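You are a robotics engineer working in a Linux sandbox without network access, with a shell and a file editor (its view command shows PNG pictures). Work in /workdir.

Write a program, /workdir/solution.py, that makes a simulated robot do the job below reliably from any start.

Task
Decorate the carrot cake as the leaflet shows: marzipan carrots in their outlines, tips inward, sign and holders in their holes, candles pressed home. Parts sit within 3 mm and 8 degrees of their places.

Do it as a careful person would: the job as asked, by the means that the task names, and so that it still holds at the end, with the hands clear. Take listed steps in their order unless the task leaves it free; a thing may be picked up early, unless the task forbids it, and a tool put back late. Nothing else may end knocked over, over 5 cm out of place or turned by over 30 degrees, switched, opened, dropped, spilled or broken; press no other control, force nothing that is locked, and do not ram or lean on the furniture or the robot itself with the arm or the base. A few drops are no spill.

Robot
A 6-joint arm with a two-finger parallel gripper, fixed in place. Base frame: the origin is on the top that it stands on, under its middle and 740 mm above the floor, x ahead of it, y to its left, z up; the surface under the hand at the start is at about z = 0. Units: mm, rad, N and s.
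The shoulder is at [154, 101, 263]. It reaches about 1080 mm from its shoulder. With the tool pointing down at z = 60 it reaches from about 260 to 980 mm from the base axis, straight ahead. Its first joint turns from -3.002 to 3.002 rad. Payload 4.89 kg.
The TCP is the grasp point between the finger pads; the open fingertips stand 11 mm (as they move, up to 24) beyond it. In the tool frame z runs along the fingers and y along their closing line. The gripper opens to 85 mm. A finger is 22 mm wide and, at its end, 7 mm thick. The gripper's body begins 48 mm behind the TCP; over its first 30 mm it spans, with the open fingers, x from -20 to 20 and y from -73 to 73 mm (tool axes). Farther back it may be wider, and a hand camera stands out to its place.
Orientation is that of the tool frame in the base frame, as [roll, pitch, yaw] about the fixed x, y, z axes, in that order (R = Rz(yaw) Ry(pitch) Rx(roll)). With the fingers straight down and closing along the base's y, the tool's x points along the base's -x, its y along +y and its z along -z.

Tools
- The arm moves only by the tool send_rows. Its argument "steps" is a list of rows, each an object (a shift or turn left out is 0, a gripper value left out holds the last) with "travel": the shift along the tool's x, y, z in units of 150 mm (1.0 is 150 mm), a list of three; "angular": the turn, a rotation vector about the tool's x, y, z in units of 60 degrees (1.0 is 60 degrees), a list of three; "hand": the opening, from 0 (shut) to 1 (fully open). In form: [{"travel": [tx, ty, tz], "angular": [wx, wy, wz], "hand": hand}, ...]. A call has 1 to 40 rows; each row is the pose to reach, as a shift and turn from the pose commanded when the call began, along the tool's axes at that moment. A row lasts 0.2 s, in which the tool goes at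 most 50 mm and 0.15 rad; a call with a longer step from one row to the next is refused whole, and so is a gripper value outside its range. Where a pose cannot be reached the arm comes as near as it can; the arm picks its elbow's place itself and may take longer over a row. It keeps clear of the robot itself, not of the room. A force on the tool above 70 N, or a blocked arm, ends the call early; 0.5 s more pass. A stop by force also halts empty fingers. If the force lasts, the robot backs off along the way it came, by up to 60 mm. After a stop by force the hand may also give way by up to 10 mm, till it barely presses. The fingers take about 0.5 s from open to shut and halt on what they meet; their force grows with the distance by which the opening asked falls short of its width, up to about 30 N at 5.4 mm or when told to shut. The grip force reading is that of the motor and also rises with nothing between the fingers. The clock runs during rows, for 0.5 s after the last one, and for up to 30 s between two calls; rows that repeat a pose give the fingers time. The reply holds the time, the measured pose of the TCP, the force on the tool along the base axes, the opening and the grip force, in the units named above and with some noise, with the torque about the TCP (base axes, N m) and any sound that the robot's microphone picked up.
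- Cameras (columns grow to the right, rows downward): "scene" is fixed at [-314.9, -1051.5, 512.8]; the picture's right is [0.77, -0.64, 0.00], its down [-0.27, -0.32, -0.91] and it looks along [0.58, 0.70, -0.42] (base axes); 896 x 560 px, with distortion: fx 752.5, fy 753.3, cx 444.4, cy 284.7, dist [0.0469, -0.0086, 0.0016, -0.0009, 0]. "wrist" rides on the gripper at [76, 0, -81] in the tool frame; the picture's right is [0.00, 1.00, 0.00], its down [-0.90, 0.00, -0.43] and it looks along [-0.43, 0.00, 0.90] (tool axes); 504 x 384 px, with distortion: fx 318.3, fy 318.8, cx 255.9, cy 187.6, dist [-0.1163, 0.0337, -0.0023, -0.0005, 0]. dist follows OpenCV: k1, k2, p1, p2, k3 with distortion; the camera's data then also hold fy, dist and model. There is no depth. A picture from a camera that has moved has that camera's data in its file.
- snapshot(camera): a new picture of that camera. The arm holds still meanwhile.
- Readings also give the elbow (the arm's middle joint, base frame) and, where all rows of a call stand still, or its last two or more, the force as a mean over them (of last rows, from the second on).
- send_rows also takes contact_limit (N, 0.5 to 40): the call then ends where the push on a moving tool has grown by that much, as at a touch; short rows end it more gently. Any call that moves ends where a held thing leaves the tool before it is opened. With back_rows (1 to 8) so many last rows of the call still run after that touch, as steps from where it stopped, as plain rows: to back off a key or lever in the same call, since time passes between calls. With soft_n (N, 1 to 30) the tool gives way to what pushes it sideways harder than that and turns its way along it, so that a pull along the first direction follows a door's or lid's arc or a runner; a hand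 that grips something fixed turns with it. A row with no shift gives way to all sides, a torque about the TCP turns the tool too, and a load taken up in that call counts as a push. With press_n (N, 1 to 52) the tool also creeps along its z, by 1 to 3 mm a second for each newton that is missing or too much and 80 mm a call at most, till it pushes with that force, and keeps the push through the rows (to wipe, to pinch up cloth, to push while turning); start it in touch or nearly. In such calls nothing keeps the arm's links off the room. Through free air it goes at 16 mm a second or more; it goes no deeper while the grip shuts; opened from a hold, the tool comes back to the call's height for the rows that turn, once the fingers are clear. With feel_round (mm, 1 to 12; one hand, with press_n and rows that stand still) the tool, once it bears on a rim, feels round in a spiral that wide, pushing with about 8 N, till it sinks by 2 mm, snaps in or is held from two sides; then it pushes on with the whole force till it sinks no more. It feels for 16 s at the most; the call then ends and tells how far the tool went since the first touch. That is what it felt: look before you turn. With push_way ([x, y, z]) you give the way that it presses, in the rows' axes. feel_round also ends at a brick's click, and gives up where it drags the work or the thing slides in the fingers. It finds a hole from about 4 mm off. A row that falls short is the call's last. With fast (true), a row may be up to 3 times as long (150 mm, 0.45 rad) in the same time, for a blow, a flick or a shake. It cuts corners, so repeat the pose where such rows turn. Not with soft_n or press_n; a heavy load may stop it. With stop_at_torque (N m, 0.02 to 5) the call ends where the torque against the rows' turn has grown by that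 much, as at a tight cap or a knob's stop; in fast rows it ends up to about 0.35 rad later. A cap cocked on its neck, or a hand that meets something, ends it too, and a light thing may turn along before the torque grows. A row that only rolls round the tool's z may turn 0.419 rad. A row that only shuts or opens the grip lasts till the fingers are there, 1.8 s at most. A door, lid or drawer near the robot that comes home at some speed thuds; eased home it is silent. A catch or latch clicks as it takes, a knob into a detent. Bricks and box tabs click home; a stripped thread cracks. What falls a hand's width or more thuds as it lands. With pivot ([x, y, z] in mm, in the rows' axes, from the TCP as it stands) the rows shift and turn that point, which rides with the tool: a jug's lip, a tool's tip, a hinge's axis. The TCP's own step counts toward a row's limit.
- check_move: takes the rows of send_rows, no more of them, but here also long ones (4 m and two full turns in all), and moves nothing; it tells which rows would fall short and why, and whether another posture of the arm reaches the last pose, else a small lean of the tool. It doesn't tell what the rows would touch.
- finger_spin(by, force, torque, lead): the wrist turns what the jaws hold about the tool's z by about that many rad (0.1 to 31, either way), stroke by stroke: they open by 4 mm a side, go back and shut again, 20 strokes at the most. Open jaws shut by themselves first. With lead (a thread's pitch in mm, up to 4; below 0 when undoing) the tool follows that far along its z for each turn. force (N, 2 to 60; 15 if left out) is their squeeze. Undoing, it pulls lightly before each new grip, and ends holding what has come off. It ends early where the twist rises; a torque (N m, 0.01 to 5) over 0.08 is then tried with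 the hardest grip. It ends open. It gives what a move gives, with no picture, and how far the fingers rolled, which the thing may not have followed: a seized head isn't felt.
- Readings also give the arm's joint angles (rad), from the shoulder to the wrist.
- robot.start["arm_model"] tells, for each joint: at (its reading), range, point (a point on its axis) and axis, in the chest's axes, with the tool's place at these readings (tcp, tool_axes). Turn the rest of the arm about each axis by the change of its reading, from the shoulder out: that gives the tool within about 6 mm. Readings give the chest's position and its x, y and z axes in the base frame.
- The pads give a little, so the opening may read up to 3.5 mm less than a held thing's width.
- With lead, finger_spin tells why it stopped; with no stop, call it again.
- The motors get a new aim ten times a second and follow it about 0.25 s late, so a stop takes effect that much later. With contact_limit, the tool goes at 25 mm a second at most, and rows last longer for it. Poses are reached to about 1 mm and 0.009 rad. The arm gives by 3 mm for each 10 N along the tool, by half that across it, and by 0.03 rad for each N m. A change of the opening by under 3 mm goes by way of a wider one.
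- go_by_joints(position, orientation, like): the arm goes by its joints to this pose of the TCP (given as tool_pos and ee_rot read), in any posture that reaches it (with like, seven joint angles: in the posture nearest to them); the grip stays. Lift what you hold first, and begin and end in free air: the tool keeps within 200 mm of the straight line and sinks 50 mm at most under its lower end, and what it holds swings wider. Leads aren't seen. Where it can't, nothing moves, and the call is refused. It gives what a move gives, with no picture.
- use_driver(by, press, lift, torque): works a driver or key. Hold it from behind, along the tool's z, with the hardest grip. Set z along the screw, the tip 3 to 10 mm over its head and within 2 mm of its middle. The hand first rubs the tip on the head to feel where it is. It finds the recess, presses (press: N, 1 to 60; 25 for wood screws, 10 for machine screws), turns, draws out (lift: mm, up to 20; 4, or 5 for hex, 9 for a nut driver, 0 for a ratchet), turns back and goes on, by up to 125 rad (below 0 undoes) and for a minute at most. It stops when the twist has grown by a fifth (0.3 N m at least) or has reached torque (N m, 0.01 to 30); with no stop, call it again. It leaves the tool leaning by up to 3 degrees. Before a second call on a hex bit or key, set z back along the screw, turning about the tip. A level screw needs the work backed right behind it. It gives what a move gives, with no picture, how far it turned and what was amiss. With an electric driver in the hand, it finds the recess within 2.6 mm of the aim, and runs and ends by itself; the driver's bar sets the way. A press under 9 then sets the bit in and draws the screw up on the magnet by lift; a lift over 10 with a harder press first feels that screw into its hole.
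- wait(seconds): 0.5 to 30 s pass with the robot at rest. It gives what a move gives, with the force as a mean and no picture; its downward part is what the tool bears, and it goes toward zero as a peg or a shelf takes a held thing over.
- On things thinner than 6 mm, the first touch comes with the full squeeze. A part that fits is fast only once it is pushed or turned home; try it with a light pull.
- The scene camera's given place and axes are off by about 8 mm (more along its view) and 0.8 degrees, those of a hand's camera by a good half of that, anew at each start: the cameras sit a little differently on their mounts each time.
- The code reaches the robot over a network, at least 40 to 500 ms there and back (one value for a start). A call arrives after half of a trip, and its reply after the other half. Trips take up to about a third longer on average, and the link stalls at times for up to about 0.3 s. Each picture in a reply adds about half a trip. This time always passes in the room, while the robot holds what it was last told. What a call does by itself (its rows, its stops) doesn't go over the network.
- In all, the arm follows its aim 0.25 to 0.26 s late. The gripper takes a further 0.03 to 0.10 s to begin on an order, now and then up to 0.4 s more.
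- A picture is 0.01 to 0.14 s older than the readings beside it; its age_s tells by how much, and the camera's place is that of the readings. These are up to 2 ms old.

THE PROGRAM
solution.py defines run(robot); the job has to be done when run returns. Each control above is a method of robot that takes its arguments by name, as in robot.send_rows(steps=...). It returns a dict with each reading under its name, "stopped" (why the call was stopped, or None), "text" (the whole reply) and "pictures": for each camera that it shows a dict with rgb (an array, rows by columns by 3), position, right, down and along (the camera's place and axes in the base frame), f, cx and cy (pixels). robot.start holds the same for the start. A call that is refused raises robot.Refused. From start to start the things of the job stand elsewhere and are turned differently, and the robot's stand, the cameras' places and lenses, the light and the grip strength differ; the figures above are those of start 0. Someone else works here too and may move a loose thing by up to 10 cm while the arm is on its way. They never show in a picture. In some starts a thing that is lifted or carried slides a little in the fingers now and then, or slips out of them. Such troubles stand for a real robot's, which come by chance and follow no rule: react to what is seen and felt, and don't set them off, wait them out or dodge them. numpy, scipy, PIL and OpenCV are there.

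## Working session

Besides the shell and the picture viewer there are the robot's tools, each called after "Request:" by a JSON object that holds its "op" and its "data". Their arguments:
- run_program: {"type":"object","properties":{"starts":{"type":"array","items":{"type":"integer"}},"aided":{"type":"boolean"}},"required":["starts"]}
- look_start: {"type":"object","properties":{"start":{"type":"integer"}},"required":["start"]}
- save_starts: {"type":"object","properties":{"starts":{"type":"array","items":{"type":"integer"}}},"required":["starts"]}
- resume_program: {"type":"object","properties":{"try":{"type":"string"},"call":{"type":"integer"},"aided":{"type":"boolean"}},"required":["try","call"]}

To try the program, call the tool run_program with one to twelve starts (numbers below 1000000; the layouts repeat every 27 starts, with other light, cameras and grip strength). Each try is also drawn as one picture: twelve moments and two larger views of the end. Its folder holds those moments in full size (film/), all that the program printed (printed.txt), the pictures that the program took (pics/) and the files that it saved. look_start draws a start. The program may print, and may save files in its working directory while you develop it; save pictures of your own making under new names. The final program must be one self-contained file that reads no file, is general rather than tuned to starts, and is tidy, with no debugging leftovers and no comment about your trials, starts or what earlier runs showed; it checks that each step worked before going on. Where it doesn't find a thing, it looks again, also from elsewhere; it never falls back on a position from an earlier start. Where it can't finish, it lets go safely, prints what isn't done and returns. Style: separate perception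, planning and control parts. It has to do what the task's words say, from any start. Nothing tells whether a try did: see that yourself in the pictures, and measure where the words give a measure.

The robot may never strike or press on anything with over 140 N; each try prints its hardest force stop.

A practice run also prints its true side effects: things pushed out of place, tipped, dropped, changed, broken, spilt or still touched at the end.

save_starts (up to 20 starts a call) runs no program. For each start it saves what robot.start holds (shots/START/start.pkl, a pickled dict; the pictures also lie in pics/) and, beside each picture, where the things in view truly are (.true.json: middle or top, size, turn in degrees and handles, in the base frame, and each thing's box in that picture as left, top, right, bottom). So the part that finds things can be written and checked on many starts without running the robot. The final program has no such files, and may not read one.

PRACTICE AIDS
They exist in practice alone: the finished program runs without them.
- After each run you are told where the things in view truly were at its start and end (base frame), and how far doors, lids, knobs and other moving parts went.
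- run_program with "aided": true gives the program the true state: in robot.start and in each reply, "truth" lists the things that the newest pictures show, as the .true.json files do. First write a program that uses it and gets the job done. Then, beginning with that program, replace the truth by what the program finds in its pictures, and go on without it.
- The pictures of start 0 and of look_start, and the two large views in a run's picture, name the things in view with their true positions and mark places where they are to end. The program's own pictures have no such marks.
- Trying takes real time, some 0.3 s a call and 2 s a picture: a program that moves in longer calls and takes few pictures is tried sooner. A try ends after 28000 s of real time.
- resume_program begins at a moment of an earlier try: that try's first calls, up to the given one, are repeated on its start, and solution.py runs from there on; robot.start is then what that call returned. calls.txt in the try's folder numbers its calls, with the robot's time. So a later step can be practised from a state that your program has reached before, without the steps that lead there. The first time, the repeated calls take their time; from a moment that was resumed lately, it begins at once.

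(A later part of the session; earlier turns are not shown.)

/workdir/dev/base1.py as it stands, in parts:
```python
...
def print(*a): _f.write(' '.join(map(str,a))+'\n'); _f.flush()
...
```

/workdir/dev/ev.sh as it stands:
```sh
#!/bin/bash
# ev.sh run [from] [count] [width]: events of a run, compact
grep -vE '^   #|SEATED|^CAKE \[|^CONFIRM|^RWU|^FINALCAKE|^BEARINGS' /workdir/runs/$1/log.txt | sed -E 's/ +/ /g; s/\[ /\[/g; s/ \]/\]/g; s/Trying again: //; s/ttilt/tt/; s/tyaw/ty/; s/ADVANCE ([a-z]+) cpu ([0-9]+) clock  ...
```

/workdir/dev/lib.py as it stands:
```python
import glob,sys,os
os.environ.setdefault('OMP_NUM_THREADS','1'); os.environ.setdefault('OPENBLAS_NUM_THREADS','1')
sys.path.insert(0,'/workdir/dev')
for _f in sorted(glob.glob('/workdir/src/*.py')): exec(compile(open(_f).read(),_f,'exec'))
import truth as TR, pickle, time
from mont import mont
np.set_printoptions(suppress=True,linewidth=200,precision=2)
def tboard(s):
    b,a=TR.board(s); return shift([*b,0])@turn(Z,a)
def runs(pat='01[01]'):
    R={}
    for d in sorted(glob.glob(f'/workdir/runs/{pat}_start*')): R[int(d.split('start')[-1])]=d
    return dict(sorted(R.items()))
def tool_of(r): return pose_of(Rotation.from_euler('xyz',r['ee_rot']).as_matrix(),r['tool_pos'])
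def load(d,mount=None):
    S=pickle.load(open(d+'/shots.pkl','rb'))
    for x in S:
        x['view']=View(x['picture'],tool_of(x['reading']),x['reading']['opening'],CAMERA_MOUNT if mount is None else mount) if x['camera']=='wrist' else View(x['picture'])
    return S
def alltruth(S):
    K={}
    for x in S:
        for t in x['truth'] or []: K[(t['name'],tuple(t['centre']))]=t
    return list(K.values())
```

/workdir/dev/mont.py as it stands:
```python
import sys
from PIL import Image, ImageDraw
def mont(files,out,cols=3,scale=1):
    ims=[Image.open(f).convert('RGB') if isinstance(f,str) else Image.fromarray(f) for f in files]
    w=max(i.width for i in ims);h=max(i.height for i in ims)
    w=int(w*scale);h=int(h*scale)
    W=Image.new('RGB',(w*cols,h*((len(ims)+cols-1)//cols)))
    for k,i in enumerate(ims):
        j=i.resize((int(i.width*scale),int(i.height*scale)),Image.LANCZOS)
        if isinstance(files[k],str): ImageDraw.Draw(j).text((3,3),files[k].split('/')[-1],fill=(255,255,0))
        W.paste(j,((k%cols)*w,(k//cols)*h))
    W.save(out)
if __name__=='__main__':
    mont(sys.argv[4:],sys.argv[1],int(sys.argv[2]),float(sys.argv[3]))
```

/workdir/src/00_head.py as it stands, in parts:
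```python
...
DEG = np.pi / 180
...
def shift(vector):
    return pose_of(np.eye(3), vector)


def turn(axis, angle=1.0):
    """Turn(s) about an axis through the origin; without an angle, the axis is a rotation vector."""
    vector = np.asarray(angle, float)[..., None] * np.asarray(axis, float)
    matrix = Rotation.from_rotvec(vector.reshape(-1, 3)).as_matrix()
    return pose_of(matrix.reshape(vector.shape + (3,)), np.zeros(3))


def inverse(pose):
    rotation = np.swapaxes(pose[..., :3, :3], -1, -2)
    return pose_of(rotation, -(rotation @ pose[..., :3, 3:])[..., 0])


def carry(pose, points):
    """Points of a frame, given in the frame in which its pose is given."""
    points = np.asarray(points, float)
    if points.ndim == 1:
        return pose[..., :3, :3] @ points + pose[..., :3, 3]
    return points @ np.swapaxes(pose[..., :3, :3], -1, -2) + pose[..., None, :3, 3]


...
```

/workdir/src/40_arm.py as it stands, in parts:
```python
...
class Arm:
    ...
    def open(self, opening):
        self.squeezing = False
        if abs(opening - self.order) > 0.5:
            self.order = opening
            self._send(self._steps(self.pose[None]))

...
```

```bash
cd /workdir; ls -la runs/*/shots.pkl | awk '{print $9, int($5/1e6)}' | tr '\n' ' '; echo; cat dev/check.py; dev/ev.sh 034_start35 1 30 330 | cut -c1-330; grep -c search runs/034_start35/log.txt; tail -70 runs/034_start35/log.txt | grep rows | cut -c1-90 | head -50
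```

```text
runs/010_start0/shots.pkl 15 runs/010_start1/shots.pkl 15 runs/010_start19/shots.pkl 15 runs/010_start8/shots.pkl 15 runs/011_start10/shots.pkl 15 runs/011_start11/shots.pkl 15 runs/011_start12/shots.pkl 15 runs/011_start13/shots.pkl 15 runs/011_start14/shots.pkl 15 runs/011_start18/shots.pkl 15 runs/011_start2/shots.pkl 15 runs/011_start20/shots.pkl 15 runs/011_start3/shots.pkl 15 runs/011_start5/shots.pkl 15 runs/011_start6/shots.pkl 15 runs/011_start9/shots.pkl 15 runs/012_start12/shots.pkl 28 runs/018_start0/shots.pkl 0 runs/018_start28/shots.pkl 0 runs/018_start30/shots.pkl 0 runs/018_start31/shots.pkl 0 runs/019_start0/shots.pkl 16 runs/019_start28/shots.pkl 16 runs/019_start30/shots.pkl 40 runs/020_start34/shots.pkl 3 runs/025_start47/shots.pkl 7 runs/028_start101/shots.pkl 0 runs/028_start128/shots.pkl 0 runs/029_start20/shots.pkl 15 runs/029_start62/shots.pkl 17 runs/029_start7/shots.pkl 15 runs/030_start20/shots.pkl 25 runs/030_start62/shots.pkl 30 runs/030_start7/shots.pkl 23 runs/030_start8/shots.pkl 26 
from lib import *
import collections
N={'marzipan carrot':(CARROT,[-5,0,0]),'candle holder':(HOLDER,[0,0,-9.5]),'birthday sign':(SIGN,[0,0,-20]),'birthday candle':(CANDLE,[0,0,0])}
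for d in sorted(sum((glob.glob(f'runs/{a}*') for a in sys.argv[1:]),[])):
    L=open(d+'/log.txt').read().split('\n'); S=pickle.load(open(d+'/shots.pkl','rb'))
    cake=np.array(eval([l for l in L if l.startswith('FINALCAKE')][0][10:])); T=S[-1]['truth']; out=[]
    for n,(k,mid) in N.items():
        E=[]
        for t in T or []:
            if t['name']!=n: continue
            c=carry(inverse(cake),t['centre']); s=min(k.seats,key=lambda s:gap(carry(s,mid),c)); e=c-carry(s,mid); P=cake@s
            yaw=0 if k.round else (t['yaw']-np.degrees(np.arctan2(P[1,0],P[0,0]))+45)%90-45
            E.append([np.hypot(*e[:2]),e[2],abs(t['tilt']-np.degrees(angle_between(cake[:3,2],Z))),abs(yaw)])
        if E: E=np.array(E); out.append(f"{k.name[:3]}{len(E)} xy{E[:,0].max():.1f} z{E[:,1].min():.1f}..{E[:,1].max():.1f} t{E[:,2].max():.0f}"+(f" y{E[:,3].max():.0f}" if not k.round else ''))
    ev=collections.Counter(l[6:].replace('Trying again: ','')[:48] for l in L if l.startswith('PRINT'))
    ev.update(w for l in L for w in ('bench','SHOVE True','LOWERED False','NOWAY','Traceback','ABORT','GONE','DOUBT','PRESS') if w in l and not l.startswith('   #'))
    print(d[5:],[l for l in L if l.startswith('real')][0],'|',' | '.join(out)); print('     ',dict(ev))

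FIND  | EX carrot [778.1 -405.5 6.5] GONE | EX carrot [780.4 -464.8 6.5] GONE | EX carrot [723.6 -243.9 6.5] tilt 0 yaw -92 err [-0.2 1.1 -0.5] tt 0 ty -92.0 | c41
PRINT the hand cannot get at a carrot.
FIND  | EX carrot [665.4 -154.1 8.9] tilt 60 yaw 1 err [0.4 -0.2 1.5] tt 68 ty 1.0 | c49 | SHOVE True [0. 70. 0.] 14v
FIND  | EX carrot [665.4 -84.1 8.9] GONE | EX carrot [670.8 -131.6 6.2] tilt 169 yaw 4 err [-1.1 0.1 0.2] tt 164 ty 5.0 | c63 | SHOVE True [-4.8 17.7 0.] 0
FIND  | EX carrot [664.2 -110. 6.5] tilt 0 yaw 25 err [-0.4 -0.1 -0.5] tt 0 ty 24.0 | c68 | TOOK carrot grip 0 o32>15.7 0 pad(0,4)  | HOVER 1 d0 0 pt0 | LOW True 
FIND  | EX carrot [723.2 -244.1 7.] tilt 0 yaw -92 err [-0.6 0.9 -0.] tt 0 ty -92.0 | c78 | SHOVE True [25. 0. 0.] 0
FIND  | EX carrot [743.3 -243.6 6.5] tilt 0 yaw -88 err [0.1 0.4 -0.5] tt 0 ty -89.0 | c88 | TOOK carrot grip 0 o25>15.5 0 pad(0,4)  | HOVER 0 d0 0 pt0 | CAKE? | HOVER 0 d0 0 pt0 | LOW True 
FIND 
PRINT Stopped: no further carrot is to be seen. Not on the cake: carrot, holder, holder, holder, holder, sign, candle, candle, candle, candle.
real 1165 cpu 243 shots 111 clock 765.0

58
   #321 t=589.0 rows 7  [526.2, -114.3, 186.4] [180.   0.   0.] F [-0.5, 0.5, 0.0] o 85.1 
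   #324 t=593.9 rows 8  [349.2, -280.4, 186.7] [-180.    0.  -40.] F [0.1, -0.4, -0.1] o 8
   #327 t=604.1 rows 13  [799.4, -268.0, 150.5] [180. -40.   0.] F [0.7, 0.4, 0.2] o 85.1 
   #330 t=607.9 rows 10  [466.0, -279.3, 188.9] [-180.    0.  -40.] F [-0.4, -0.4, 0.1] o 
   #333 t=615.5 rows 12  [782.7, -26.7, 148.9] [180. -40.  20.] F [-0.2, -0.9, 0.1] o 85.1
   #336 t=619.6 rows 12  [402.9, -148.0, 187.1] [-180.   -0.   60.] F [-0.4, 0.4, -0.7] o 
   #339 t=627.1 rows 9  [613.4, -372.9, 175.7] [160.   0.  60.] F [0.7, -0.5, 0.1] o 85.1 
   #342 t=630.8 rows 10  [288.9, -311.9, 186.7] [-180.   -0.   20.] F [-0.4, -0.5, -0.9] o
   #345 t=637.7 rows 11  [579.9, -145.0, 185.0] [-180.    0.   80.] F [0.4, -0.5, 0.2] o 8
   #348 t=643.9 rows 9  [334.7, -280.5, 188.6] [-160.   -0.   80.] F [0.1, 0.2, 0.4] o 85.
   #351 t=649.4 rows 6  [344.7, -367.4, 187.4] [180.   0.  60.] F [-0.1, -0.4, -0.7] o 85.
   #354 t=656.3 rows 13  [219.5, -168.5, 145.3] [-180.   40.    0.] F [0.1, -0.1, 0.4] o 8
   #357 t=661.4 rows 14  [214.9, -65.0, 189.0] [-160.   -0.   80.] F [0.2, -0.7, -0.9] o 8
   #360 t=668.2 rows 14  [47.6, -235.9, 186.8] [180.  -0.   0.] F [0.2, 0.0, 0.1] o 85.1 0
   #363 t=676.5 rows 22  [89.2, -469.4, 185.3] [-180.   -0.   40.] F [-0.1, 0.6, 0.3] o 85
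   #366 t=681.6 rows 16  [557.6, -235.4, 149.7] [-180.    0.   40.] F [0.7, 0.1, 0.0] o 85
   #369 t=686.8 rows 7  [380.5, -299.3, 141.8] [180.  -0.  -0.] F [1.1, 0.3, 0.2] o 85.1 0
   #372 t=692.5 rows 7  [516.1, -114.2, 149.3] [-180.    0.   40.] F [-0.1, -0.2, 0.0] o 8
   #375 t=696.6 rows 7  [345.5, -269.5, 165.0] [-180.   20.   20.] F [0.4, -0.6, -0.9] o 8
   #378 t=702.8 rows 11  [629.5, -41.8, 144.3] [-180.    0.   80.] F [-0.2, -0.4, 0.7] o 8
   #381 t=706.7 rows 11  [866.6, -245.4, 143.2] [180.  20. 140.] F [-0.7, 0.7, 0.0] o 85.1
   #384 t=710.8 rows 12  [480.9, -335.9, 146.1] [ 180.    0. -180.] F [0.4, 0.9, -0.7] o 8
   #387 t=717.6 rows 11  [821.7, -436.7, 141.3] [-180.   20.  160.] F [0.2, -0.2, -0.5] o 
   #390 t=720.9 rows 8  [699.1, -465.8, 143.9] [ 180.    0. -160.] F [0.4, -0.1, -0.2] o 8
   #393 t=725.6 rows 14  [875.2, 1.2, 162.3] [-180.   19. -120.] F [0.5, -0.8, 0.6] o 85.1
   #396 t=730.0 rows 14  [438.3, -195.3, 145.9] [ 180.    0. -180.] F [0.1, -0.2, 0.0] o 8
   #399 t=734.0 rows 7  [332.7, -278.3, 143.7] [180.   0. 140.] F [-0.3, 0.4, -1.2] o 85.1
   #402 t=740.8 rows 9  [574.2, -147.8, 165.9] [-180.   20.  140.] F [0.6, -0.8, 1.0] o 85
   #405 t=744.9 rows 8  [347.7, -241.9, 142.5] [180.  -0. 100.] F [-1.2, 0.2, -0.9] o 85.1
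   #408 t=750.8 rows 5  [338.9, -365.7, 166.8] [180.  20. 100.] F [-0.3, 0.6, 0.3] o 85.1 
   #411 t=757.7 rows 17  [198.4, -15.0, 142.1] [180.  20.   0.] F [0.4, -0.2, -0.1] o 85.1
   #414 t=761.3 rows 8  [97.7, -231.0, 140.7] [-180.   20.  -20.] F [0.4, 0.2, 0.5] o 85.1
   #417 t=765.0 rows 6  [106.3, -416.3, 145.5] [-180.   -0.  -40.] F [0.1, -0.5, 0.3] o 85
```

```bash
cd /workdir; dev/ev.sh 034_start37 1 60 300 | cut -c1-300 | sed -n 8,42p; cat src/24_parts.py
```

```text
DOUBT carrot 1 0.81 [1.1 -0.1 0.8] [0.5 3.5 -7.] err [-1.2 0.2 -0.4] tt 3 ty 1.0
DOUBT carrot 1 0.83 [1.2 -0.2 0.9] [1. 3.7 -7.] err [-1.1 0.1 -0.4] tt 3 ty 1.0
DOUBT carrot 1 0.83 [1.5 -0.2 0.8] [1.3 3.2 -6.9] err [-0.8 0.2 -0.4] tt 3 ty 1.0
PRINT A carrot is not in its place.
FIND  | EX carrot [185.2 -336.8 87.7] tilt 0 yaw 1 err [-0.8 0.1 -0.3] tt 3 ty 1.0 | c343 | TOOK carrot grip 0 o32>15.7 0 pad(0,4)  | HOVER 1 d0 6^ pt6 | CAKE? | HOVER 1 d0 6^ pt6 | LOW True heard: thud
FIND  | EX carrot [372.4 -326.9 16.5] tilt 0 yaw -100 err [0.3 0. -0.5] tt 0 ty -100.0 | c355 | TOOK carrot grip 0 o32>15.3 30^ pad(-6,3)  | HOVER 2 d0 29^ pt6 | CAKE? | HOVER 2 d0 29^ pt6 | LOW True heard: thud
DOUBT carrot 2 0.80 [0.7 2.4 -0.4] [-2.3 -0. 2.6] err [-0. -0.2 0.] tt 6 ty 101.0
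DOUBT carrot 2 0.86 [0.7 2.3 -0.5] [-2.3 -0. 2.6] err [0.1 -0.3 -0.1] tt 6 ty 101.0
DOUBT carrot 2 0.84 [0.7 2.1 -0.5] [1.3 0.9 2.8] err [0.3 -0.3 0.] tt 6 ty 101.0
PRINT A carrot is not in its place.
FIND  | EX carrot [126.3 -295.3 81.6] tilt 0 yaw 102 err [0.3 -0.2 0.6] tt 6 ty 101.0 | c512 | TOOK carrot grip 0 o32>15.1 0 pad(-2,3) bench | HOVER -1 d0 0 pt0
FIND  | EX carrot [376.1 -320.3 16.5] tilt 0 yaw 130 err [0.3 -0.1 -0.5] tt 0 ty 130.0 | c522 | TOOK carrot grip 0 o32>15.7 30^ pad(-6,3)  | HOVER 2 d0 29^ pt6 | CAKE? | HOVER 2 d0 29^ pt6 | LOW True heard: thud
FIND  | EX holder [311.3 -321.3 18.] tilt 90 yaw -90 err [0.2 0.2 -0.] tt 92 ty 0.0 | c531 | TOOK holder grip 0 o32>16.0 15v pad(-0,3)  | HOVER 3 d6 70^ pt6 | LOW True 
FIND  | EX holder [368. -418. 18.] tilt 90 yaw 90 err [0. -0.5 -0.] tt 92 ty -180.0 | c537 | TOOK holder grip 0 o32>16.1 14v pad(-0,3)  | HOVER 0 d6 78^ pt6 | LOW True 
FIND  | EX holder [426.9 -572. 18.] tilt 90 yaw 61 err [0.3 0.7 -0.] tt 92 ty 151.0 | c544 | TOOK holder grip 0 o32>15.9 29^ pad(-2,3)  | HOVER 1 d6 58v pt6 | LOW True 
FIND  | EX holder [362.7 -636.2 26.] tilt 0 yaw 27 err [-0.3 -0.2 -0.5] tt 1 ty -29.0 | c549 | TOOK holder grip 0 o32>15.5 0 pad(0,9)  | HOVER 2 d3 6 pt6 | LOW True 
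FIND  | EX sign [409.5 -189.8 68.5] tilt 0 yaw -0 err [0.5 0.1 0.5] tt 3 ty -90.0 | c555 | TOOK sign grip 0 o20>3.7 30^ pad(0,17)  | HOVER 0 d0 29^ pt6 | CAKE? | HOVER 0 d0 29^ pt6 | LOW True 
DOUBT sign 0 0.70 [5.2 0.3 -1.1] [-0.3 -3.8 -0.3] err [-4.5 -1.7 -2.3] tt 10 ty 98.0
FIND  | EX candle [207.2 -579.5 40.7] tilt 0 yaw -138 err [0.2 0.5 -0.3] tt 0 ty 90.0 | c561 | TOOK candle grip 0 o24>7.5 14^ pad(0,17)  | HOVER 0 d0 8^ pt6 | CAKE? | HOVER 0 d0 8^ pt7 | LOW True heard: snap
DOUBT sign 0 0.41 [3.3 1.6 -0.8] [-2.4 -0.2 -1.5] err [-1.8 -1.2 -2.2] tt 10 ty 98.0
DOUBT sign 0 0.40 [2.7 0.3 0.] [0.7 2.7 0.2] err [-0.4 -0.8 -1.2] tt 10 ty 98.0
FIND  | EX candle [261.9 -579.9 40.6] tilt 1 yaw -7 err [-0.1 0.1 -0.4] tt 0 ty 90.0 | c569 | TOOK candle grip 0 o24>7.7 15^ pad(0,17)  | HOVER 1 d0 10^ pt7 | CAKE? | HOVER 1 d0 10^ pt6 | LOW True heard: snap
DOUBT sign 0 0.50 [1.6 -0.3 3.8] [-1.6 -1.4 -0.6] err [-1. -0. 2.8] tt 10 ty 98.0
FIND  | EX candle [317. -579.7 40.5] tilt 0 yaw -45 err [-0. 0.3 -0.5] tt 0 ty 90.0 | c580 | TOOK candle grip 0 o24>7.5 0 pad(0,17)  | HOVER 3 d0 6 pt6 | CAKE? | HOVER 3 d0 6 pt6 | LOW True heard: snap
DOUBT sign 0 0.56 [4.5 -3. -0.6] [0.7 -2.5 0.5] err [-4.1 1. -1.2] tt 10 ty 98.0
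DOUBT sign 0 0.53 [3.2 -1.6 -0.9] [0.1 2.6 0.4] err [-0.8 0.4 -1.2] tt 10 ty 98.0
DOUBT sign 0 0.54 [1.1 -0.6 -0.7] [0.9 10.1 -0.4] err [4. -0.2 -0.1] tt 10 ty 98.0
PRINT A sign is not in its place.
FIND  | EX sign [64. -352. 99.9] tilt 5 yaw -171 err [-4.3 0.8 -3.] tt 10 ty 98.0 | c591 | TOOK sign grip 0 o20>3.8 29^ pad(-4,17)  | HOVER 0 d5 29^ pt6
PRINT The sign has slid in the fingers.
PRINT the hand cannot bring the sign there. | HOVER -1 d0 43 pt48
DOUBT candle 3 0.35 [-0.8 0.8 -0.] [1.2 2.6 0.] err [0.9 -0.6 -0.4] tt 6 ty 67.0
DOUBT candle 3 0.36 [-0.8 0.4 -0.9] [1. 2.7 -0.] err [0.9 -0.1 -1.3] tt 6 ty 67.0
FIND  | EX sign [387.6 -381.2 12.] tilt 90 textup yaw 64 err [-0. 0.3 0.] tt 90 ty 125.0 | c600 | TOOK sign grip 1 o85>70.1 0 pad(0,1) bench | HOVER -1 d0 0 pt90
FIND  | EX sign [374.2 -368.8 12.] tilt 90 textup yaw -44 err [-0.4 0.9 0.] tt 90 ty 129.0 | c604 | TOOK sign grip 1 o85>70.0 0 pad(0,0) bench | HOVER -1 d0 0 pt90


def silhouette(view, kind, pose, spacing=2.5):
    """Points round a thing's outline in a view, with their outward normals and their pieces' numbers."""
    hulls, found = [], []
    for _, points in kind.pieces:
        pixels = view.project(carry(pose, points))
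        ring = cv2.convexHull(pixels.astype(np.float32), returnPoints=False)[:, 0]
        ring = np.r_[ring, ring[0]]
        edges = np.diff(pixels[ring], axis=0)
        run = np.r_[0, np.cumsum(np.linalg.norm(edges, axis=1))]
        count = int(np.clip(run[-1] / spacing, 6, 90))
        stops = (np.arange(count) + 0.5) * run[-1] / count
        edge = np.clip(np.searchsorted(run, stops) - 1, 0, len(edges) - 1)
        share = ((stops - run[edge]) / np.maximum(np.diff(run)[edge], 1e-9))[:, None]
        outward = unit(edges)[:, ::-1] * [1, -1]
        hulls.append((outward, dot(outward, pixels[ring[:-1]])))
        found.append(((1 - share) * points[ring[edge]] + share * points[ring[edge + 1]], outward[edge]))
    points, normals = map(np.concatenate, zip(*found))
    piece = np.repeat(np.arange(len(found)), [len(some) for some, _ in found])
    beyond, outer = view.project(carry(pose, points)) + normals, np.ones(len(points), bool)
    for number, (outward, offsets) in enumerate(hulls):
        outer &= (piece == number) | ((beyond @ outward.T - offsets).max(axis=1) > 0.5)
    return points[outer], normals[outer], piece[outer]


def edge_marks(view, kind, pose, reach, world=None):
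    """Where a thing's outline shows, up to `reach` px from where it should, and how well each point fits."""
    points, normals, piece = silhouette(view, kind, pose)
    placed = carry(pose, points)
    pixels = view.project(placed)
    seen = view.read(view.clear, pixels) > 0.9
    if world is not None:
        seen &= world.in_sight(view.eye, placed + 0.7 * Z, world.near(kind, pose[:3, 3], 20)[:1])
    points, normals, piece, pixels = points[seen], normals[seen], piece[seen], pixels[seen]
    if not len(points):
        return Marks(view, points, pixels, normals), np.zeros(0)
    steps = np.arange(-reach - 3, reach + 3.1, 0.5)
    lines = pixels[:, None] + normals[:, None] * steps[:, None]
    rgb, own = view.read(view.rgb, lines), np.zeros(lines.shape[:2])
    colours = np.array([colour for colour, _ in kind.pieces])[piece]
    for colour in set(colours):
        own[colours == colour] = view.read(view.colour(colour), lines[colours == colour])
    own = ndimage.uniform_filter1d(own, 5, axis=1)
    drop = np.clip(own[:, 2:-10] - own[:, 10:-2], 0, 1)
    change = np.linalg.norm(rgb[:, 8:-4] - rgb[:, 4:-8], axis=-1) / (rgb[:, 6:-6].mean(axis=-1) + 30)
    strength, offsets = np.sqrt(change) * (drop + 0.15), steps[6:-6]
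    best = (strength * np.exp(-0.5 * (offsets / (1.5 * reach)) ** 2)).argmax(axis=1)
    near = np.abs(np.arange(len(offsets)) - best[:, None]) <= 3
    peak = np.maximum(change - 0.6 * (change * near).max(axis=1, keepdims=True), 0) * near
    offset = peak @ offsets / np.maximum(peak.sum(axis=1), 1e-9)
    rows = np.arange(len(best))
    certainty = ramp(change[rows, best], 0.02, 0.1) * (0.25 + 0.75 * ramp(drop[rows, best], 0.05, 0.45))
    marks = Marks(view, points, pixels + normals * offset[:, None], normals, certainty)
    return marks, certainty * np.exp(-0.5 * (offset / 0.8) ** 2)


def agreement(views, kind, pose, world=None):
    """How well each point of a thing's outline that is in sight fits the views, from 0 to 1."""
    return np.concatenate([edge_marks(view, kind, pose, 2, world)[1] for view in views])


def fit_part(views, kind, belief, world=None, reaches=(4, 3, 2, 1.5, 1)):
    """The pose near a believed one at which a thing's outline fits the views, and its score from 0 to 1."""
    pose = belief.pose
    for reach in reaches:
        found = [edge_marks(view, kind, pose, max(reach * view.scale(pose[:3, 3]), 1.5), world)[0] for view in views]
        pose = adjust(pose, [marks for marks in found if len(marks.points)], belief, 0.4 * reach)
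    fits = agreement(views, kind, pose, world)
    return pose, fits.sum() / max(len(fits), 25)


def peaks(view, kind, world):
    """Rays through the middles of patches that have a kind's colour and lie in the work area."""
    scale = view.focal[0] / max(view.eye[2] - 20, 100)
    patch = cv2.GaussianBlur(view.colour(kind.colour) * view.clear, (0, 0), 3.5 * scale)
    size = 2 * int(7 * scale) + 1
    highest = patch == cv2.dilate(patch, np.ones((size, size), np.uint8))
    rows, columns = np.nonzero(highest & (patch > 0.22) & (patch > cv2.blur(patch, (4 * size, 4 * size)) + 0.13))
    if not len(rows):
        return np.zeros((0, 3))
    pixels = np.c_[columns, rows][np.argsort(-patch[rows, columns])]
    return view.rays(pixels)[within(carry(inverse(world.board), view.on_level(pixels, 10))[:, :2], *WORK_AREA)]


def guesses(views, kind, world, eye, ray):
    """For each way of lying, the pose on a ray that covers most of the kind's colours."""
    line = eye + ray * ((np.arange(min(eye[2] - 40, 130), 0, -1.5) - eye[2]) / min(ray[2], -0.2))[:, None]
    above = line[:, 2] - world.ground(line)
    cores = [(colour, 0.5 * (points + points.mean(axis=0))[::3]) for colour, points in kind.pieces]
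    spins = turn(Z, np.arange(24) * 15 * DEG)
    for rest in kind.rests + kind.leans:
        height = kind.height(rest[2, :3])
        reached = np.flatnonzero(above < height)
        if not len(reached) or above[reached[0]] < height - 12:
            continue
        poses = (shift(line[reached[0]]) @ spins @ rest)[:, None] @ shift(kind.middles)
        poses = poses.reshape(-1, 4, 4)
        cover = np.mean([view.read(view.colour(colour), view.project(carry(poses, core))).mean(axis=1)
                         for view in views for colour, core in cores], axis=0)
        if cover.max() > 0.3:
            yield poses[cover.argmax()]


@dataclass
class Bearing(Belief):
    """A belief that also holds that a thing bears on some solids: with both its halves, if both are near them."""

    halves: list = ()
    solids: list = ()

    def rows(self, pose):
        rows = [super().rows(pose)]
        gaps = [clearance(self.solids, carry(pose, half)[:, None], 9) for half in self.halves]
        for half, some in zip(self.halves, gaps):
            if some.min() < max(min(map(min, gaps)), 0) + 3:
                point = half[some.argmin()]
                normal = unit(clearance(self.solids, carry(pose, point + 0.1 * np.eye(3))[:, None], 10) - some.min())
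                rows.append((np.r_[normal, np.cross(point, normal)][None] / 0.4, [some.min() / 0.4]))
        return tuple(map(np.concatenate, zip(*rows)))


def settled(views, kind, pose, score, world):
    """A fit made to agree with how things lie: bearing on something, and in a level rest if nearly so."""
    solids = [solid for solid in world.fixtures() if solid.distance(pose[:3, 3]) < 70]
    if abs(clearance(solids, carry(pose, kind.shell), 9)) > 6:
        return pose, score
    belief = Bearing(pose, [3, 3, 3, 0.2, 0.2, 0.2], halves=kind.halves, solids=solids)
    pose, score = fit_part(views, kind, belief, world, (1.5, 1))
    for rest in kind.rests:
        up = pose[:3, :3] @ rest[2, :3]
        if kind.round and abs(rest[2, 2]) < 0.5:
            up = unit(np.cross(pose[:3, 2], np.cross(Z, pose[:3, 2])))
        tilt = angle_between(up, Z)
        flat = pose_of(turn(unit(np.cross(up, Z)), tilt)[:3, :3] @ pose[:3, :3], pose[:3, 3])
        flat[2, 3] = world.ground(pose[:3, 3]) + kind.height(rest[2, :3])
        near = tilt < (14 if kind.round else 25) * DEG and abs(flat[2, 3] - pose[2, 3]) < 3
        if near and clearance(solids, carry(flat, kind.points), 1) > -1.5:
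            flat, flat_score = fit_part(views, kind, Belief(flat, [3, 3, 0.6, 0.003, 0.003, 0.2]), world, (1.5, 1))
            if flat_score > score - 0.15:
                pose, score = flat, flat_score + 0.035 * (rest is kind.rests[0])
    return shift(-clearance(solids, carry(pose, kind.shell), 3) * Z) @ pose, score


def right_way_up(views, pose, world):
    """The best of a carrot's fits all round its axis, about which its outline changes little."""
    rolls = pose @ turn(unit([1, 0, CARROT_TAPER]), np.arange(6) * 60 * DEG)
    fits = [fit_part(views, CARROT, Belief(rolled, [2, 2, 2, 0.15, 0.15, 0.15]), world, (2, 1.5)) for rolled in rolls]
    return max((settled(views, CARROT, *fit, world) for fit in fits), key=lambda fit: fit[1])[0]


def stick_shown(view, pose, ends):
    """How plainly a thin stick stands out from what is on both sides of it."""
    points = carry(pose, np.linspace(*ends, 8))
    across = normals_in(view, points, unit(points[-1] - points[0])) * view.scale(points[0])
    pixels = view.project(points) + across * np.arange(-4, 4.1, 0.5)[:, None, None]
    rgb = view.read(view.rgb, pixels)
    middle, sides = rgb[5:-5], np.stack([rgb[:-10], rgb[10:]])
    ridge = np.linalg.norm(middle - sides, axis=-1).min(axis=0) / (sides.mean(axis=(0, -1)) + 30)
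    return np.mean(np.minimum(ridge, 0.4) * view.read(view.clear, pixels).min(axis=0), axis=1).max()


def lettering_shown(view, pose):
    """How well a view bears out that the sign's lettering is on its -x face, from -1 to 1."""
    facing = unit(view.eye - pose[:3, 3]) @ pose[:3, 0]
    pixels = view.project(carry(pose, grid([2 * np.sign(facing)], np.arange(-20, 20), np.arange(-12, 12))))
    red, green = view.read(view.rgb, pixels).reshape(40, 24, 3)[..., :2].transpose(2, 0, 1)
    detail = np.abs(green - cv2.GaussianBlur(green, (0, 0), 2)).mean() / (red.mean() + 10)
    return -facing * (2 * ramp(detail, 0.015, 0.05) - 1) * view.read(view.clear, pixels).min()


def right_way_round(views, kind, pose):
    """Of the poses in which a thing has the same outline, the one that its sticks and lettering bear out."""
    def evidence(option):
        sticks = sum(stick_shown(view, option, ends) for view in views for ends in kind.sticks)
        return sticks + sum(lettering_shown(view, option) for view in views if kind is SIGN)

    options = [pose, *(pose @ flip for flip in kind.flips)]
    return max((option for option in options if option[2, 2] > -0.9 or not kind.flips), key=evidence)


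SLIDES = grid(np.arange(-9, 9.1, 0.75), np.arange(-9, 9.1, 1.5), np.arange(-20, 21, 2.5) * DEG)


def held_as_seen(view, kind, held):
    """A held thing's pose in the tool's frame: as believed, unless a view shows that it has slid between the pads."""
    pivot = shift((fingertip(view.opening) - 6) * Z)
    options = shift(SLIDES[:, :2] @ [X, Z]) @ pivot @ turn(Y, SLIDES[:, 2]) @ inverse(pivot) @ held
    points, normals, _ = silhouette(view, kind, view.tool @ held, 1.5)
    ends = (np.abs(normals[:, 1]) > 0.4) & (np.abs(carry(held, points)[:, 1]) < view.opening / 2 + 0.5)
    if not ends.any():
        return held
    pixels, normals = view.project(carry(view.tool @ options, points[ends])), normals[ends]
    inside, outside = view.read(view.rgb, pixels - 1.5 * normals), view.read(view.rgb, pixels + 1.5 * normals)
    edges = ramp(np.linalg.norm(inside - outside, axis=-1) / ((inside + outside).mean(axis=-1) / 2 + 30), 0.03, 0.35)
    if kind is not HOLDER:
        near = view.read(cv2.dilate(view.colour(kind.colour), np.ones((7, 3))), pixels + normals * [[[[-5]]], [[[6]]]])
        edges *= (0.4 + 0.6 * near[0]) * (1 - near[1])
    sizes = np.linalg.norm(SLIDES / [3.5, 3.5, 9 * DEG], axis=1)
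    scores = edges.mean(axis=1) - 0.03 * sizes ** 2
    lead = scores.max() - scores[sizes < 0.55].max()
    return options[scores.argmax()] if lead > (0.15 if kind is HOLDER else 0.08) else held


def ring_shown(view, cake, hole):
    """The share of the ring round a hole in the cake that a view shows."""
    pixels = view.project(carry(cake, hole + lathe((3.5, 0.5), (5, 0.5))))
    return view.read(view.colour("ring") * view.clear, pixels).mean()


def upright_frame(kind, pose):
    """The pose of a round thing with its y axis level, if it lies; any other pose as it is."""
    return frame_along(pose[:3, 2], pose[:3, 3]) if kind.round and abs(pose[2, 2]) < 0.95 else pose


def nearest_spin(kind, pose, earlier):
    """The pose of a round thing turned about its axis as it was earlier; any other pose as it is."""
    relative = inverse(pose) @ earlier
    return pose @ turn(Z, kind.round * np.arctan2(relative[1, 0] - relative[0, 1], relative[0, 0] + relative[1, 1]))


def spot_parts(views, kind, world, near=None, reach=np.inf):
    """Loose things of a kind that some views show, as poses and scores, best first."""
    found = [fit_part(views, kind, Belief(pose, [2, 2, 3, 0.06, 0.06, 0.06]), world, (6, 4, 2.5, 1.5, 1))
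             for pose in world.sockets(kind) if near is None or gap(pose[:3, 3], near) < reach]
    found = [(pose, score + 0.2) for pose, score in found if score > 0.3]
    for view in views:
        for ray in peaks(view, kind, world):
            if near is not None and np.linalg.norm(np.cross(near - view.eye, ray)) > reach:
                continue
            line = view.eye + ray * np.arange(60, 600, 2.0)[:, None]
            if any(score > 0.55 and clearance(kind.solids, carry(inverse(pose), line), 2) < 1
                   for pose, score in found):
                continue
            fits = [fit_part(views, kind, Belief(guess, [4, 4, 3, 0.25, 0.25, 0.25]), None, (4, 2.5, 1.5))
                    for guess in guesses(views, kind, world, view.eye, ray)]
            fits = [fit_part(views, kind, Belief(pose, [3, 3, 3, 0.2, 0.2, 0.2]), world, (1.5, 1))
                    for pose, score in sorted(fits, key=lambda fit: -fit[1])[:3] if score > 0.25]
            fits = [settled(views, kind, *fit, world) for fit in fits]
            fits = [fit for fit in fits if abs(clearance(world.fixtures(), carry(fit[0], kind.points), 9)) < 4]
            if fits:
                found.append(max(fits, key=lambda fit: fit[1]))
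    distinct = []
    for pose, score in sorted(found, key=lambda fit: -fit[1]):
        if all(gap(pose[:3, 3], other[:3, 3]) > 11 for other, _ in distinct):
            distinct.append((right_way_round(views, kind, pose), score))
    return distinct
```

```bash
cd /workdir; grep -l -E "left the tool|left the fingers" runs/*/log.txt; grep -c "has slid" runs/03[234]*/log.txt | tr '\n' ' ' | sed 's/runs\///g; s/\/log.txt//g'; echo; ./py - <<'E'
from lib import *
import json
P=[];Ls=set()
for f in sorted(glob.glob('shots/*/')):
    T={}
    for g in glob.glob(f+'**/*.true.json',recursive=True):
        t=json.load(open(g)); t=t if isinstance(t,list) else t['things']
        for x in t: T[(x['name'],tuple(x['centre']))]=x
    T=list(T.values()); b=[t for t in T if t['name']=='cake board']
    if not b: continue
    B=shift([*b[0]['centre'][:2],0])@turn(Z,(b[0]['yaw']+90)*DEG)
    for t in T:
        c=carry(inverse(B),t['centre'])
        if t['name']=='leaflet': Ls.add((int(f.split('/')[1])%27,*c[:2].round().tolist(),(t['yaw']-b[0]['yaw']+180)%360-180))
        if t['name'] in('marzipan carrot','candle holder'): P.append(c)
P=np.array(P); print(P.min(0),P.max(0)); print(sorted(l for l in Ls if abs(l[1]-260)>1 or abs(l[2])>1 or l[3]))
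E
ls shots/0 shots/0/pics pics | head -30
```

```text
runs/015_start14/log.txt
runs/015_start16/log.txt
runs/015_start18/log.txt
runs/015_start19/log.txt
runs/015_start5/log.txt
runs/015_start8/log.txt
runs/017_start19/log.txt
runs/019_start28/log.txt
runs/025_start53/log.txt
runs/032_start1/log.txt
runs/033_start45/log.txt
runs/034_start37/log.txt
runs/034_start59/log.txt
032_start1:0 032_start11:0 032_start12:1 032_start3:0 032_start4:0 032_start41:1 032_start47:0 032_start6:1 033_start1:1 033_start101:0 033_start42:0 033_start44:0 033_start45:0 033_start48:0 033_start49:5 033_start50:0 033_start51:0 033_start52:1 034_start35:0 034_start37:1 034_start40:5 034_start45:0 034_start46:0 034_start49:0 034_start54:0 034_start56:1 034_start59:0 034_start80:0 
[-283. -379.    5.] [166.88 320.    19.  ]
[(6, 263.0, 2.0, 1.0), (9, 264.0, -11.0, -1.0), (19, 262.0, -15.0, -1.0), (24, 262.0, 5.0, 0.0)]
pics:
a.png
b.png
holder.png
leaf0.png
m0.png
m1.png
m2.png

shots/0:
pics
start.pkl

shots/0/pics:
000_scene.json
000_scene.png
000_scene.true.json
000_wrist.json
000_wrist.png
000_wrist.true.json
```

View /workdir/runs/034_start35/film.png

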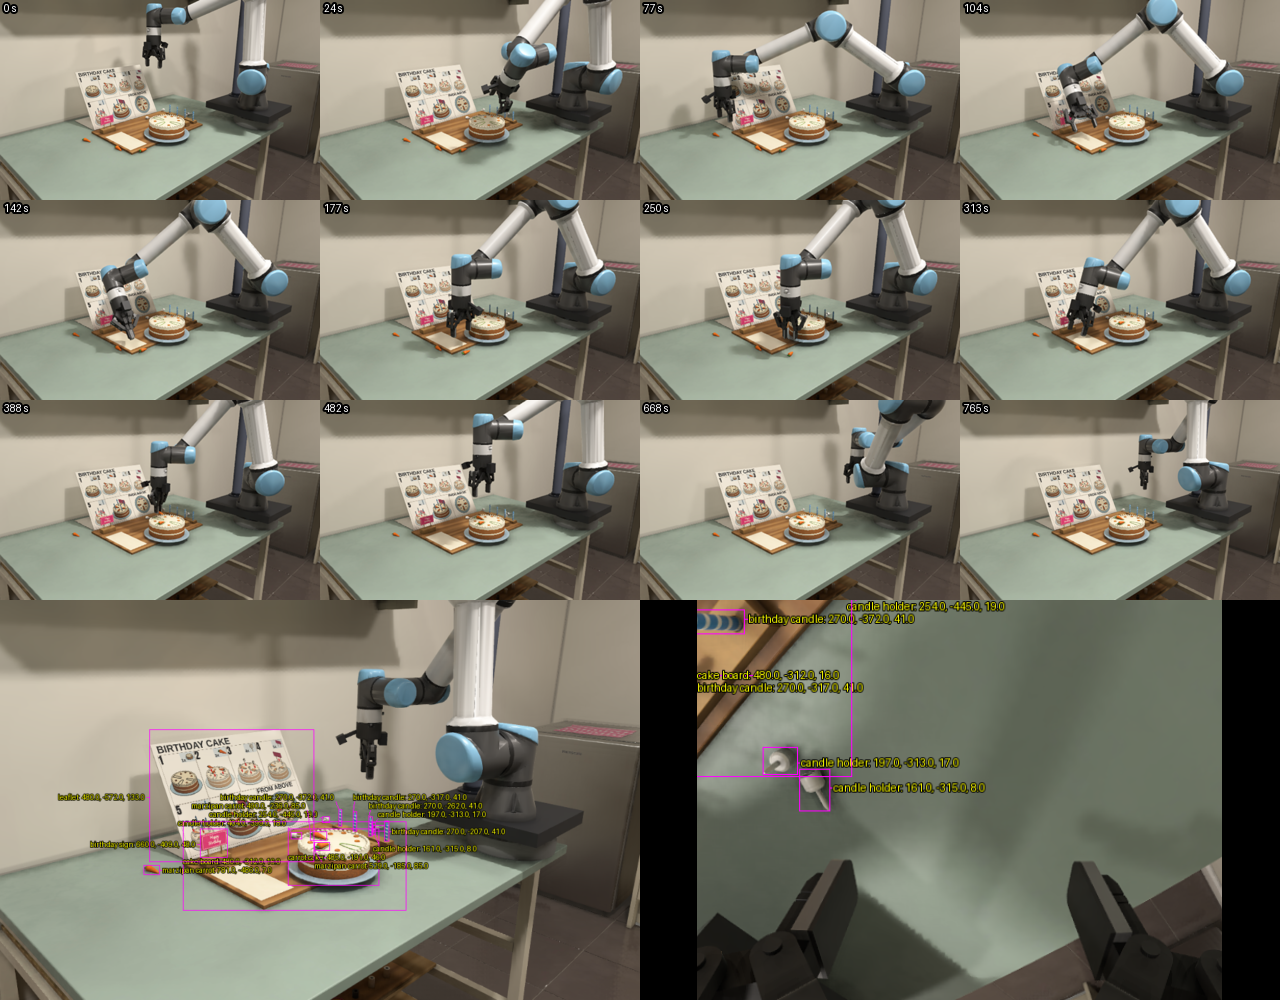

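```bash
cd /workdir; dev/ev.sh 034_start40 1 60 260 | cut -c1-260 | grep -B1 -A1 -E "slid|PRINT|DOUBT" | head -30; echo; grep -n -B9 -A3 -m1 "left the" runs/034_start59/log.txt | cut -c1-190;  grep -n -B5 -m1 "left the" runs/025_start53/log.txt | cut -c1-190; grep -n -B5 -m1 "left the" runs/019_start28/log.txt | cut -c1-190
```

```text
FIND  | EX carrot [508. 419.3 6.5] tilt 0 yaw 83 err [0.4 -0.6 -0.5] tt 0 ty 84.0 | c74 | TOOK carrot grip 0 o32>15.4 0 pad(0,4)  | HOVER 2 d0 0 pt0
PRINT The carrot has slid in the fingers.
PRINT the hand cannot bring the carrot there. | HOVER -1 d0 0 pt10
FIND  | EX carrot [491.1 330.5 6.5] tilt 0 yaw -94 err [0.4 0.5 -0.5] tt 0 ty -94.0 | c84 | TOOK carrot grip 0 o32>15.8 0 pad(0,4)  | HOVER 2 d0 0 pt0 | LOW True 
--
FIND  | EX sign [756.8 176.7 66.9] tilt 1 yaw -45 err [0.7 -1.1 -1.1] tt 3 ty -135.0 | c127 | TOOK sign grip 0 o20>4.4 0 pad(0,17)  | HOVER 0 d0 0 pt0
PRINT The sign has slid in the fingers. | HOVER 0 d0 0 pt0
PRINT The sign has slid in the fingers. | HOVER 0 d0 14v pt0 | LOW False  | HOVER 0 d0 15v pt0 | LOW False (2.2, 0)  | HOVER 0 d0 15v pt0
PRINT The sign has slid in the fingers. | HOVER 0 d0 15v pt0 | LOW False  | HOVER 0 d0 15v pt0 | LOW False (2.2, 0)  | HOVER 0 d0 14v pt0 | LOW False (-2.2, 0)  | HOVER 0 d0 14v pt0 | LOW False (0, 1.8)  | HOVER 0 d0 15v pt0 | LOW False (0, -1.8)  | HOVER 0 d0
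PRINT The sign has slid in the fingers.
PRINT the sign does not go into its place. | HOVER -1 d0 56^ pt59
FIND  | EX sign [431.1 358. 2.] tilt 90 textup yaw 101 err [0.1 -0.4 0.] tt 90 ty -92.0 | c136 | TOOK sign grip 1 o85>70.1 44v pad(8,-1)  | HOVER 0 d0 44^ pt0 | CAKE? | HOVER 0 d0 45^ pt0 | LOW True 
FIND  | EX candle [415.3 -33.4 40.5] tilt 0 yaw 59 err [0.3 -0.4 -0.5] tt 0 ty 45.0 | c141 | TOOK candle grip 0 o24>8.4 0 pad(0,17)  | HOVER 1 d0 0 pt0 | LOW True heard: snap
DOUBT sign 0 0.56 [-0.4 0.6 -1.1] [0.9 -8.4 0.3] err [3.1 -1.9 -1.] tt 3 ty -135.0
FIND  | EX candle [454.1 -72.4 40.8] tilt 0 yaw 94 err [0.1 -0.4 -0.2] tt 0 ty 45.0 | c146 | TOOK candle grip 0 o24>7.5 0 pad(0,17)  | HOVER 0 d0 0 pt0 | CAKE? | HOVER 0 d0 0 pt0 | LOW True heard: snap
FIND  | EX candle [376.2 6. 40.1] tilt 0 yaw -156 err [0.2 0. -0.9] tt 0 ty 45.0 | c151 | TOOK candle grip 0 o24>8.1 0 pad(0,17)  | HOVER 2 d0 0 pt0 | LOW True heard: snap
DOUBT sign 0 0.51 [0.3 0.4 -2.2] [1.4 -9.6 0.3] err [3.8 -2.7 -1.4] tt 3 ty -135.0
DOUBT sign 0 0.49 [-0.5 0. -1.2] [0.1 -8.2 -0.] err [2.3 -2.3 -0.5] tt 3 ty -135.0
FIND  | EX candle [337.6 44.5 39.6] tilt 0 yaw 131 err [-0.4 -0.5 -1.4] tt 0 ty 45.0 | c158 | TOOK candle grip 0 o24>8.3 0 pad(0,17)  | HOVER 3 d0 0 pt0 | LOW True heard: snap
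PRINT The cake is decorated.
real 1851 cpu 163 shots 156 clock 1318.0

82-   #89 t=172.8 rows 4  [351.1, -155.7, 93.3] [-156.    1.  124.] F [-0.6, -0.1, -0.1] o 21.0 0.1  
83-   #91 snap 22 wrist pinch/confirm
84-CONFIRM carrot [ 317.1 -175.1   10.8] tilt 40  yaw 138 err [ 0.4 -0.   0.1] ttilt 40 tyaw 138.0
85-   #92 t=175.0 rows 2  [352.8, -155.5, 92.3] [-154.    1.  124.] F [0.1, -0.5, -0.7] o 21.0 0.1  
86-   #93 t=178.3 rows 13 {'contact_limit': 4.0} [330.6, -169.5, 40.4] [-154.    1.  124.] F [-0.3, -0.8, 0.7] o 21.0 0.0  
87-   #94 t=180.4 rows 7 {'contact_limit': 4.0} [326.9, -172.6, 30.0] [-154.    1.  124.] F [-0.8, -0.7, -0.2] o 21.0 0.1  
88-   #95 t=181.5 rows 1  [327.0, -172.1, 31.8] [-153.    1.  124.] F [-0.1, 2.8, 5.9] o 12.7 36.0  ['mean force: [-0.49, 1.58, 4.44]']
89-TOOK carrot grip 0 o21>12.7 27 pad(6,2)  bench
90-   #96 t=182.8 rows 3  [328.0, -172.1, 38.9] [-153.    1.  124.] F [1.7, 4.4, 14.9] o 0.0 26.0  
91:   #97 t=184.0 rows 6  [331.3, -168.7, 47.4] [-153.    1.  124.] F [-0.2, -0.1, -0.1] o 0.0 29.3 STOP stopped in row 3: the held thing left the tool; the commanded pose is now the measure
92-PRINT Trying again: a move ended early: stopped in row 3: the held thing left the tool; the commanded pose is now the measured one.
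93-   #99 t=186.7 rows 9 {'contact_limit': 5.0} [331.2, -169.0, 82.5] [-153.    1.  124.] F [-0.6, -0.1, -0.4] o 0.0 28.4  
94-   #101 t=189.4 rows 9 {'contact_limit': 5.0} [331.0, -168.8, 117.6] [-153.    1.  124.] F [0.1, 0.7, 0.6] o 0.0 29.0  
143-   #144 t=278.6 rows 2  [91.9, -320.9, 40.3] [-173.   17.  -50.] F [0.4, -0.4, -0.9] o 62.3 0.1  
144-   #145 t=280.9 rows 7 {'contact_limit': 4.0} [90.0, -317.3, 29.6] [-173.   17.  -50.] F [-0.1, -0.4, 0.0] o 62.3 0.1  
145-   #146 t=282.5 rows 1  [90.4, -319.3, 32.4] [-174.   17.  -51.] F [2.2, -1.4, 9.6] o 12.4 37.6  ['mean force: [0.95, 0.07, 8.61]']
146-TOOK carrot grip 1 o62>12.4 18v pad(5,3) skew40 bench
147-   #147 t=283.9 rows 3  [90.2, -317.9, 35.2] [-173.   17.  -51.] F [1.2, -0.9, 3.1] o 9.4 38.1  
148:   #148 t=285.4 rows 6  [90.3, -322.8, 50.0] [-173.   17.  -51.] F [0.5, -0.4, 0.4] o 0.1 30.6 STOP stopped in row 3: the held thing left the tool; the commanded pose is now the measured
34-   #39 t=84.2 rows 2  [56.1, -660.9, 38.1] [-180.   15. -137.] F [0.3, 0.6, -0.3] o 31.9 0.2  
35-   #settle 0.5 [[-1.0, -0.73, 0.29], [-0.44, 0.64, 0.78], [-0.0, -0.53, 0.59], [-0.7, -0.23, -0.41], [-0.1, 0.07, 0.09]]
36-   #40 t=85.5 rows 1  [56.0, -660.9, 38.1] [-180.   15. -137.] F [-0.2, 0.1, -0.4] o 3.9 32.1  ['mean force: [-0.03, 0.08, 0.23]']
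37-TOOK holder grip 1 o32>3.9 15v pad(0,9)  bench
38-   #41 t=86.8 rows 3  [56.0, -660.8, 43.4] [-180.   15. -137.] F [0.4, 0.5, 0.2] o 3.9 31.5  
39:   #42 t=88.8 rows 6  [46.1, -668.0, 94.2] [-180.   15. -137.] F [-0.6, 0.5, -0.7] o 0.1 26.9 STOP stopped in row 6: the held thing left the tool; the commanded pose is now the measured o
```

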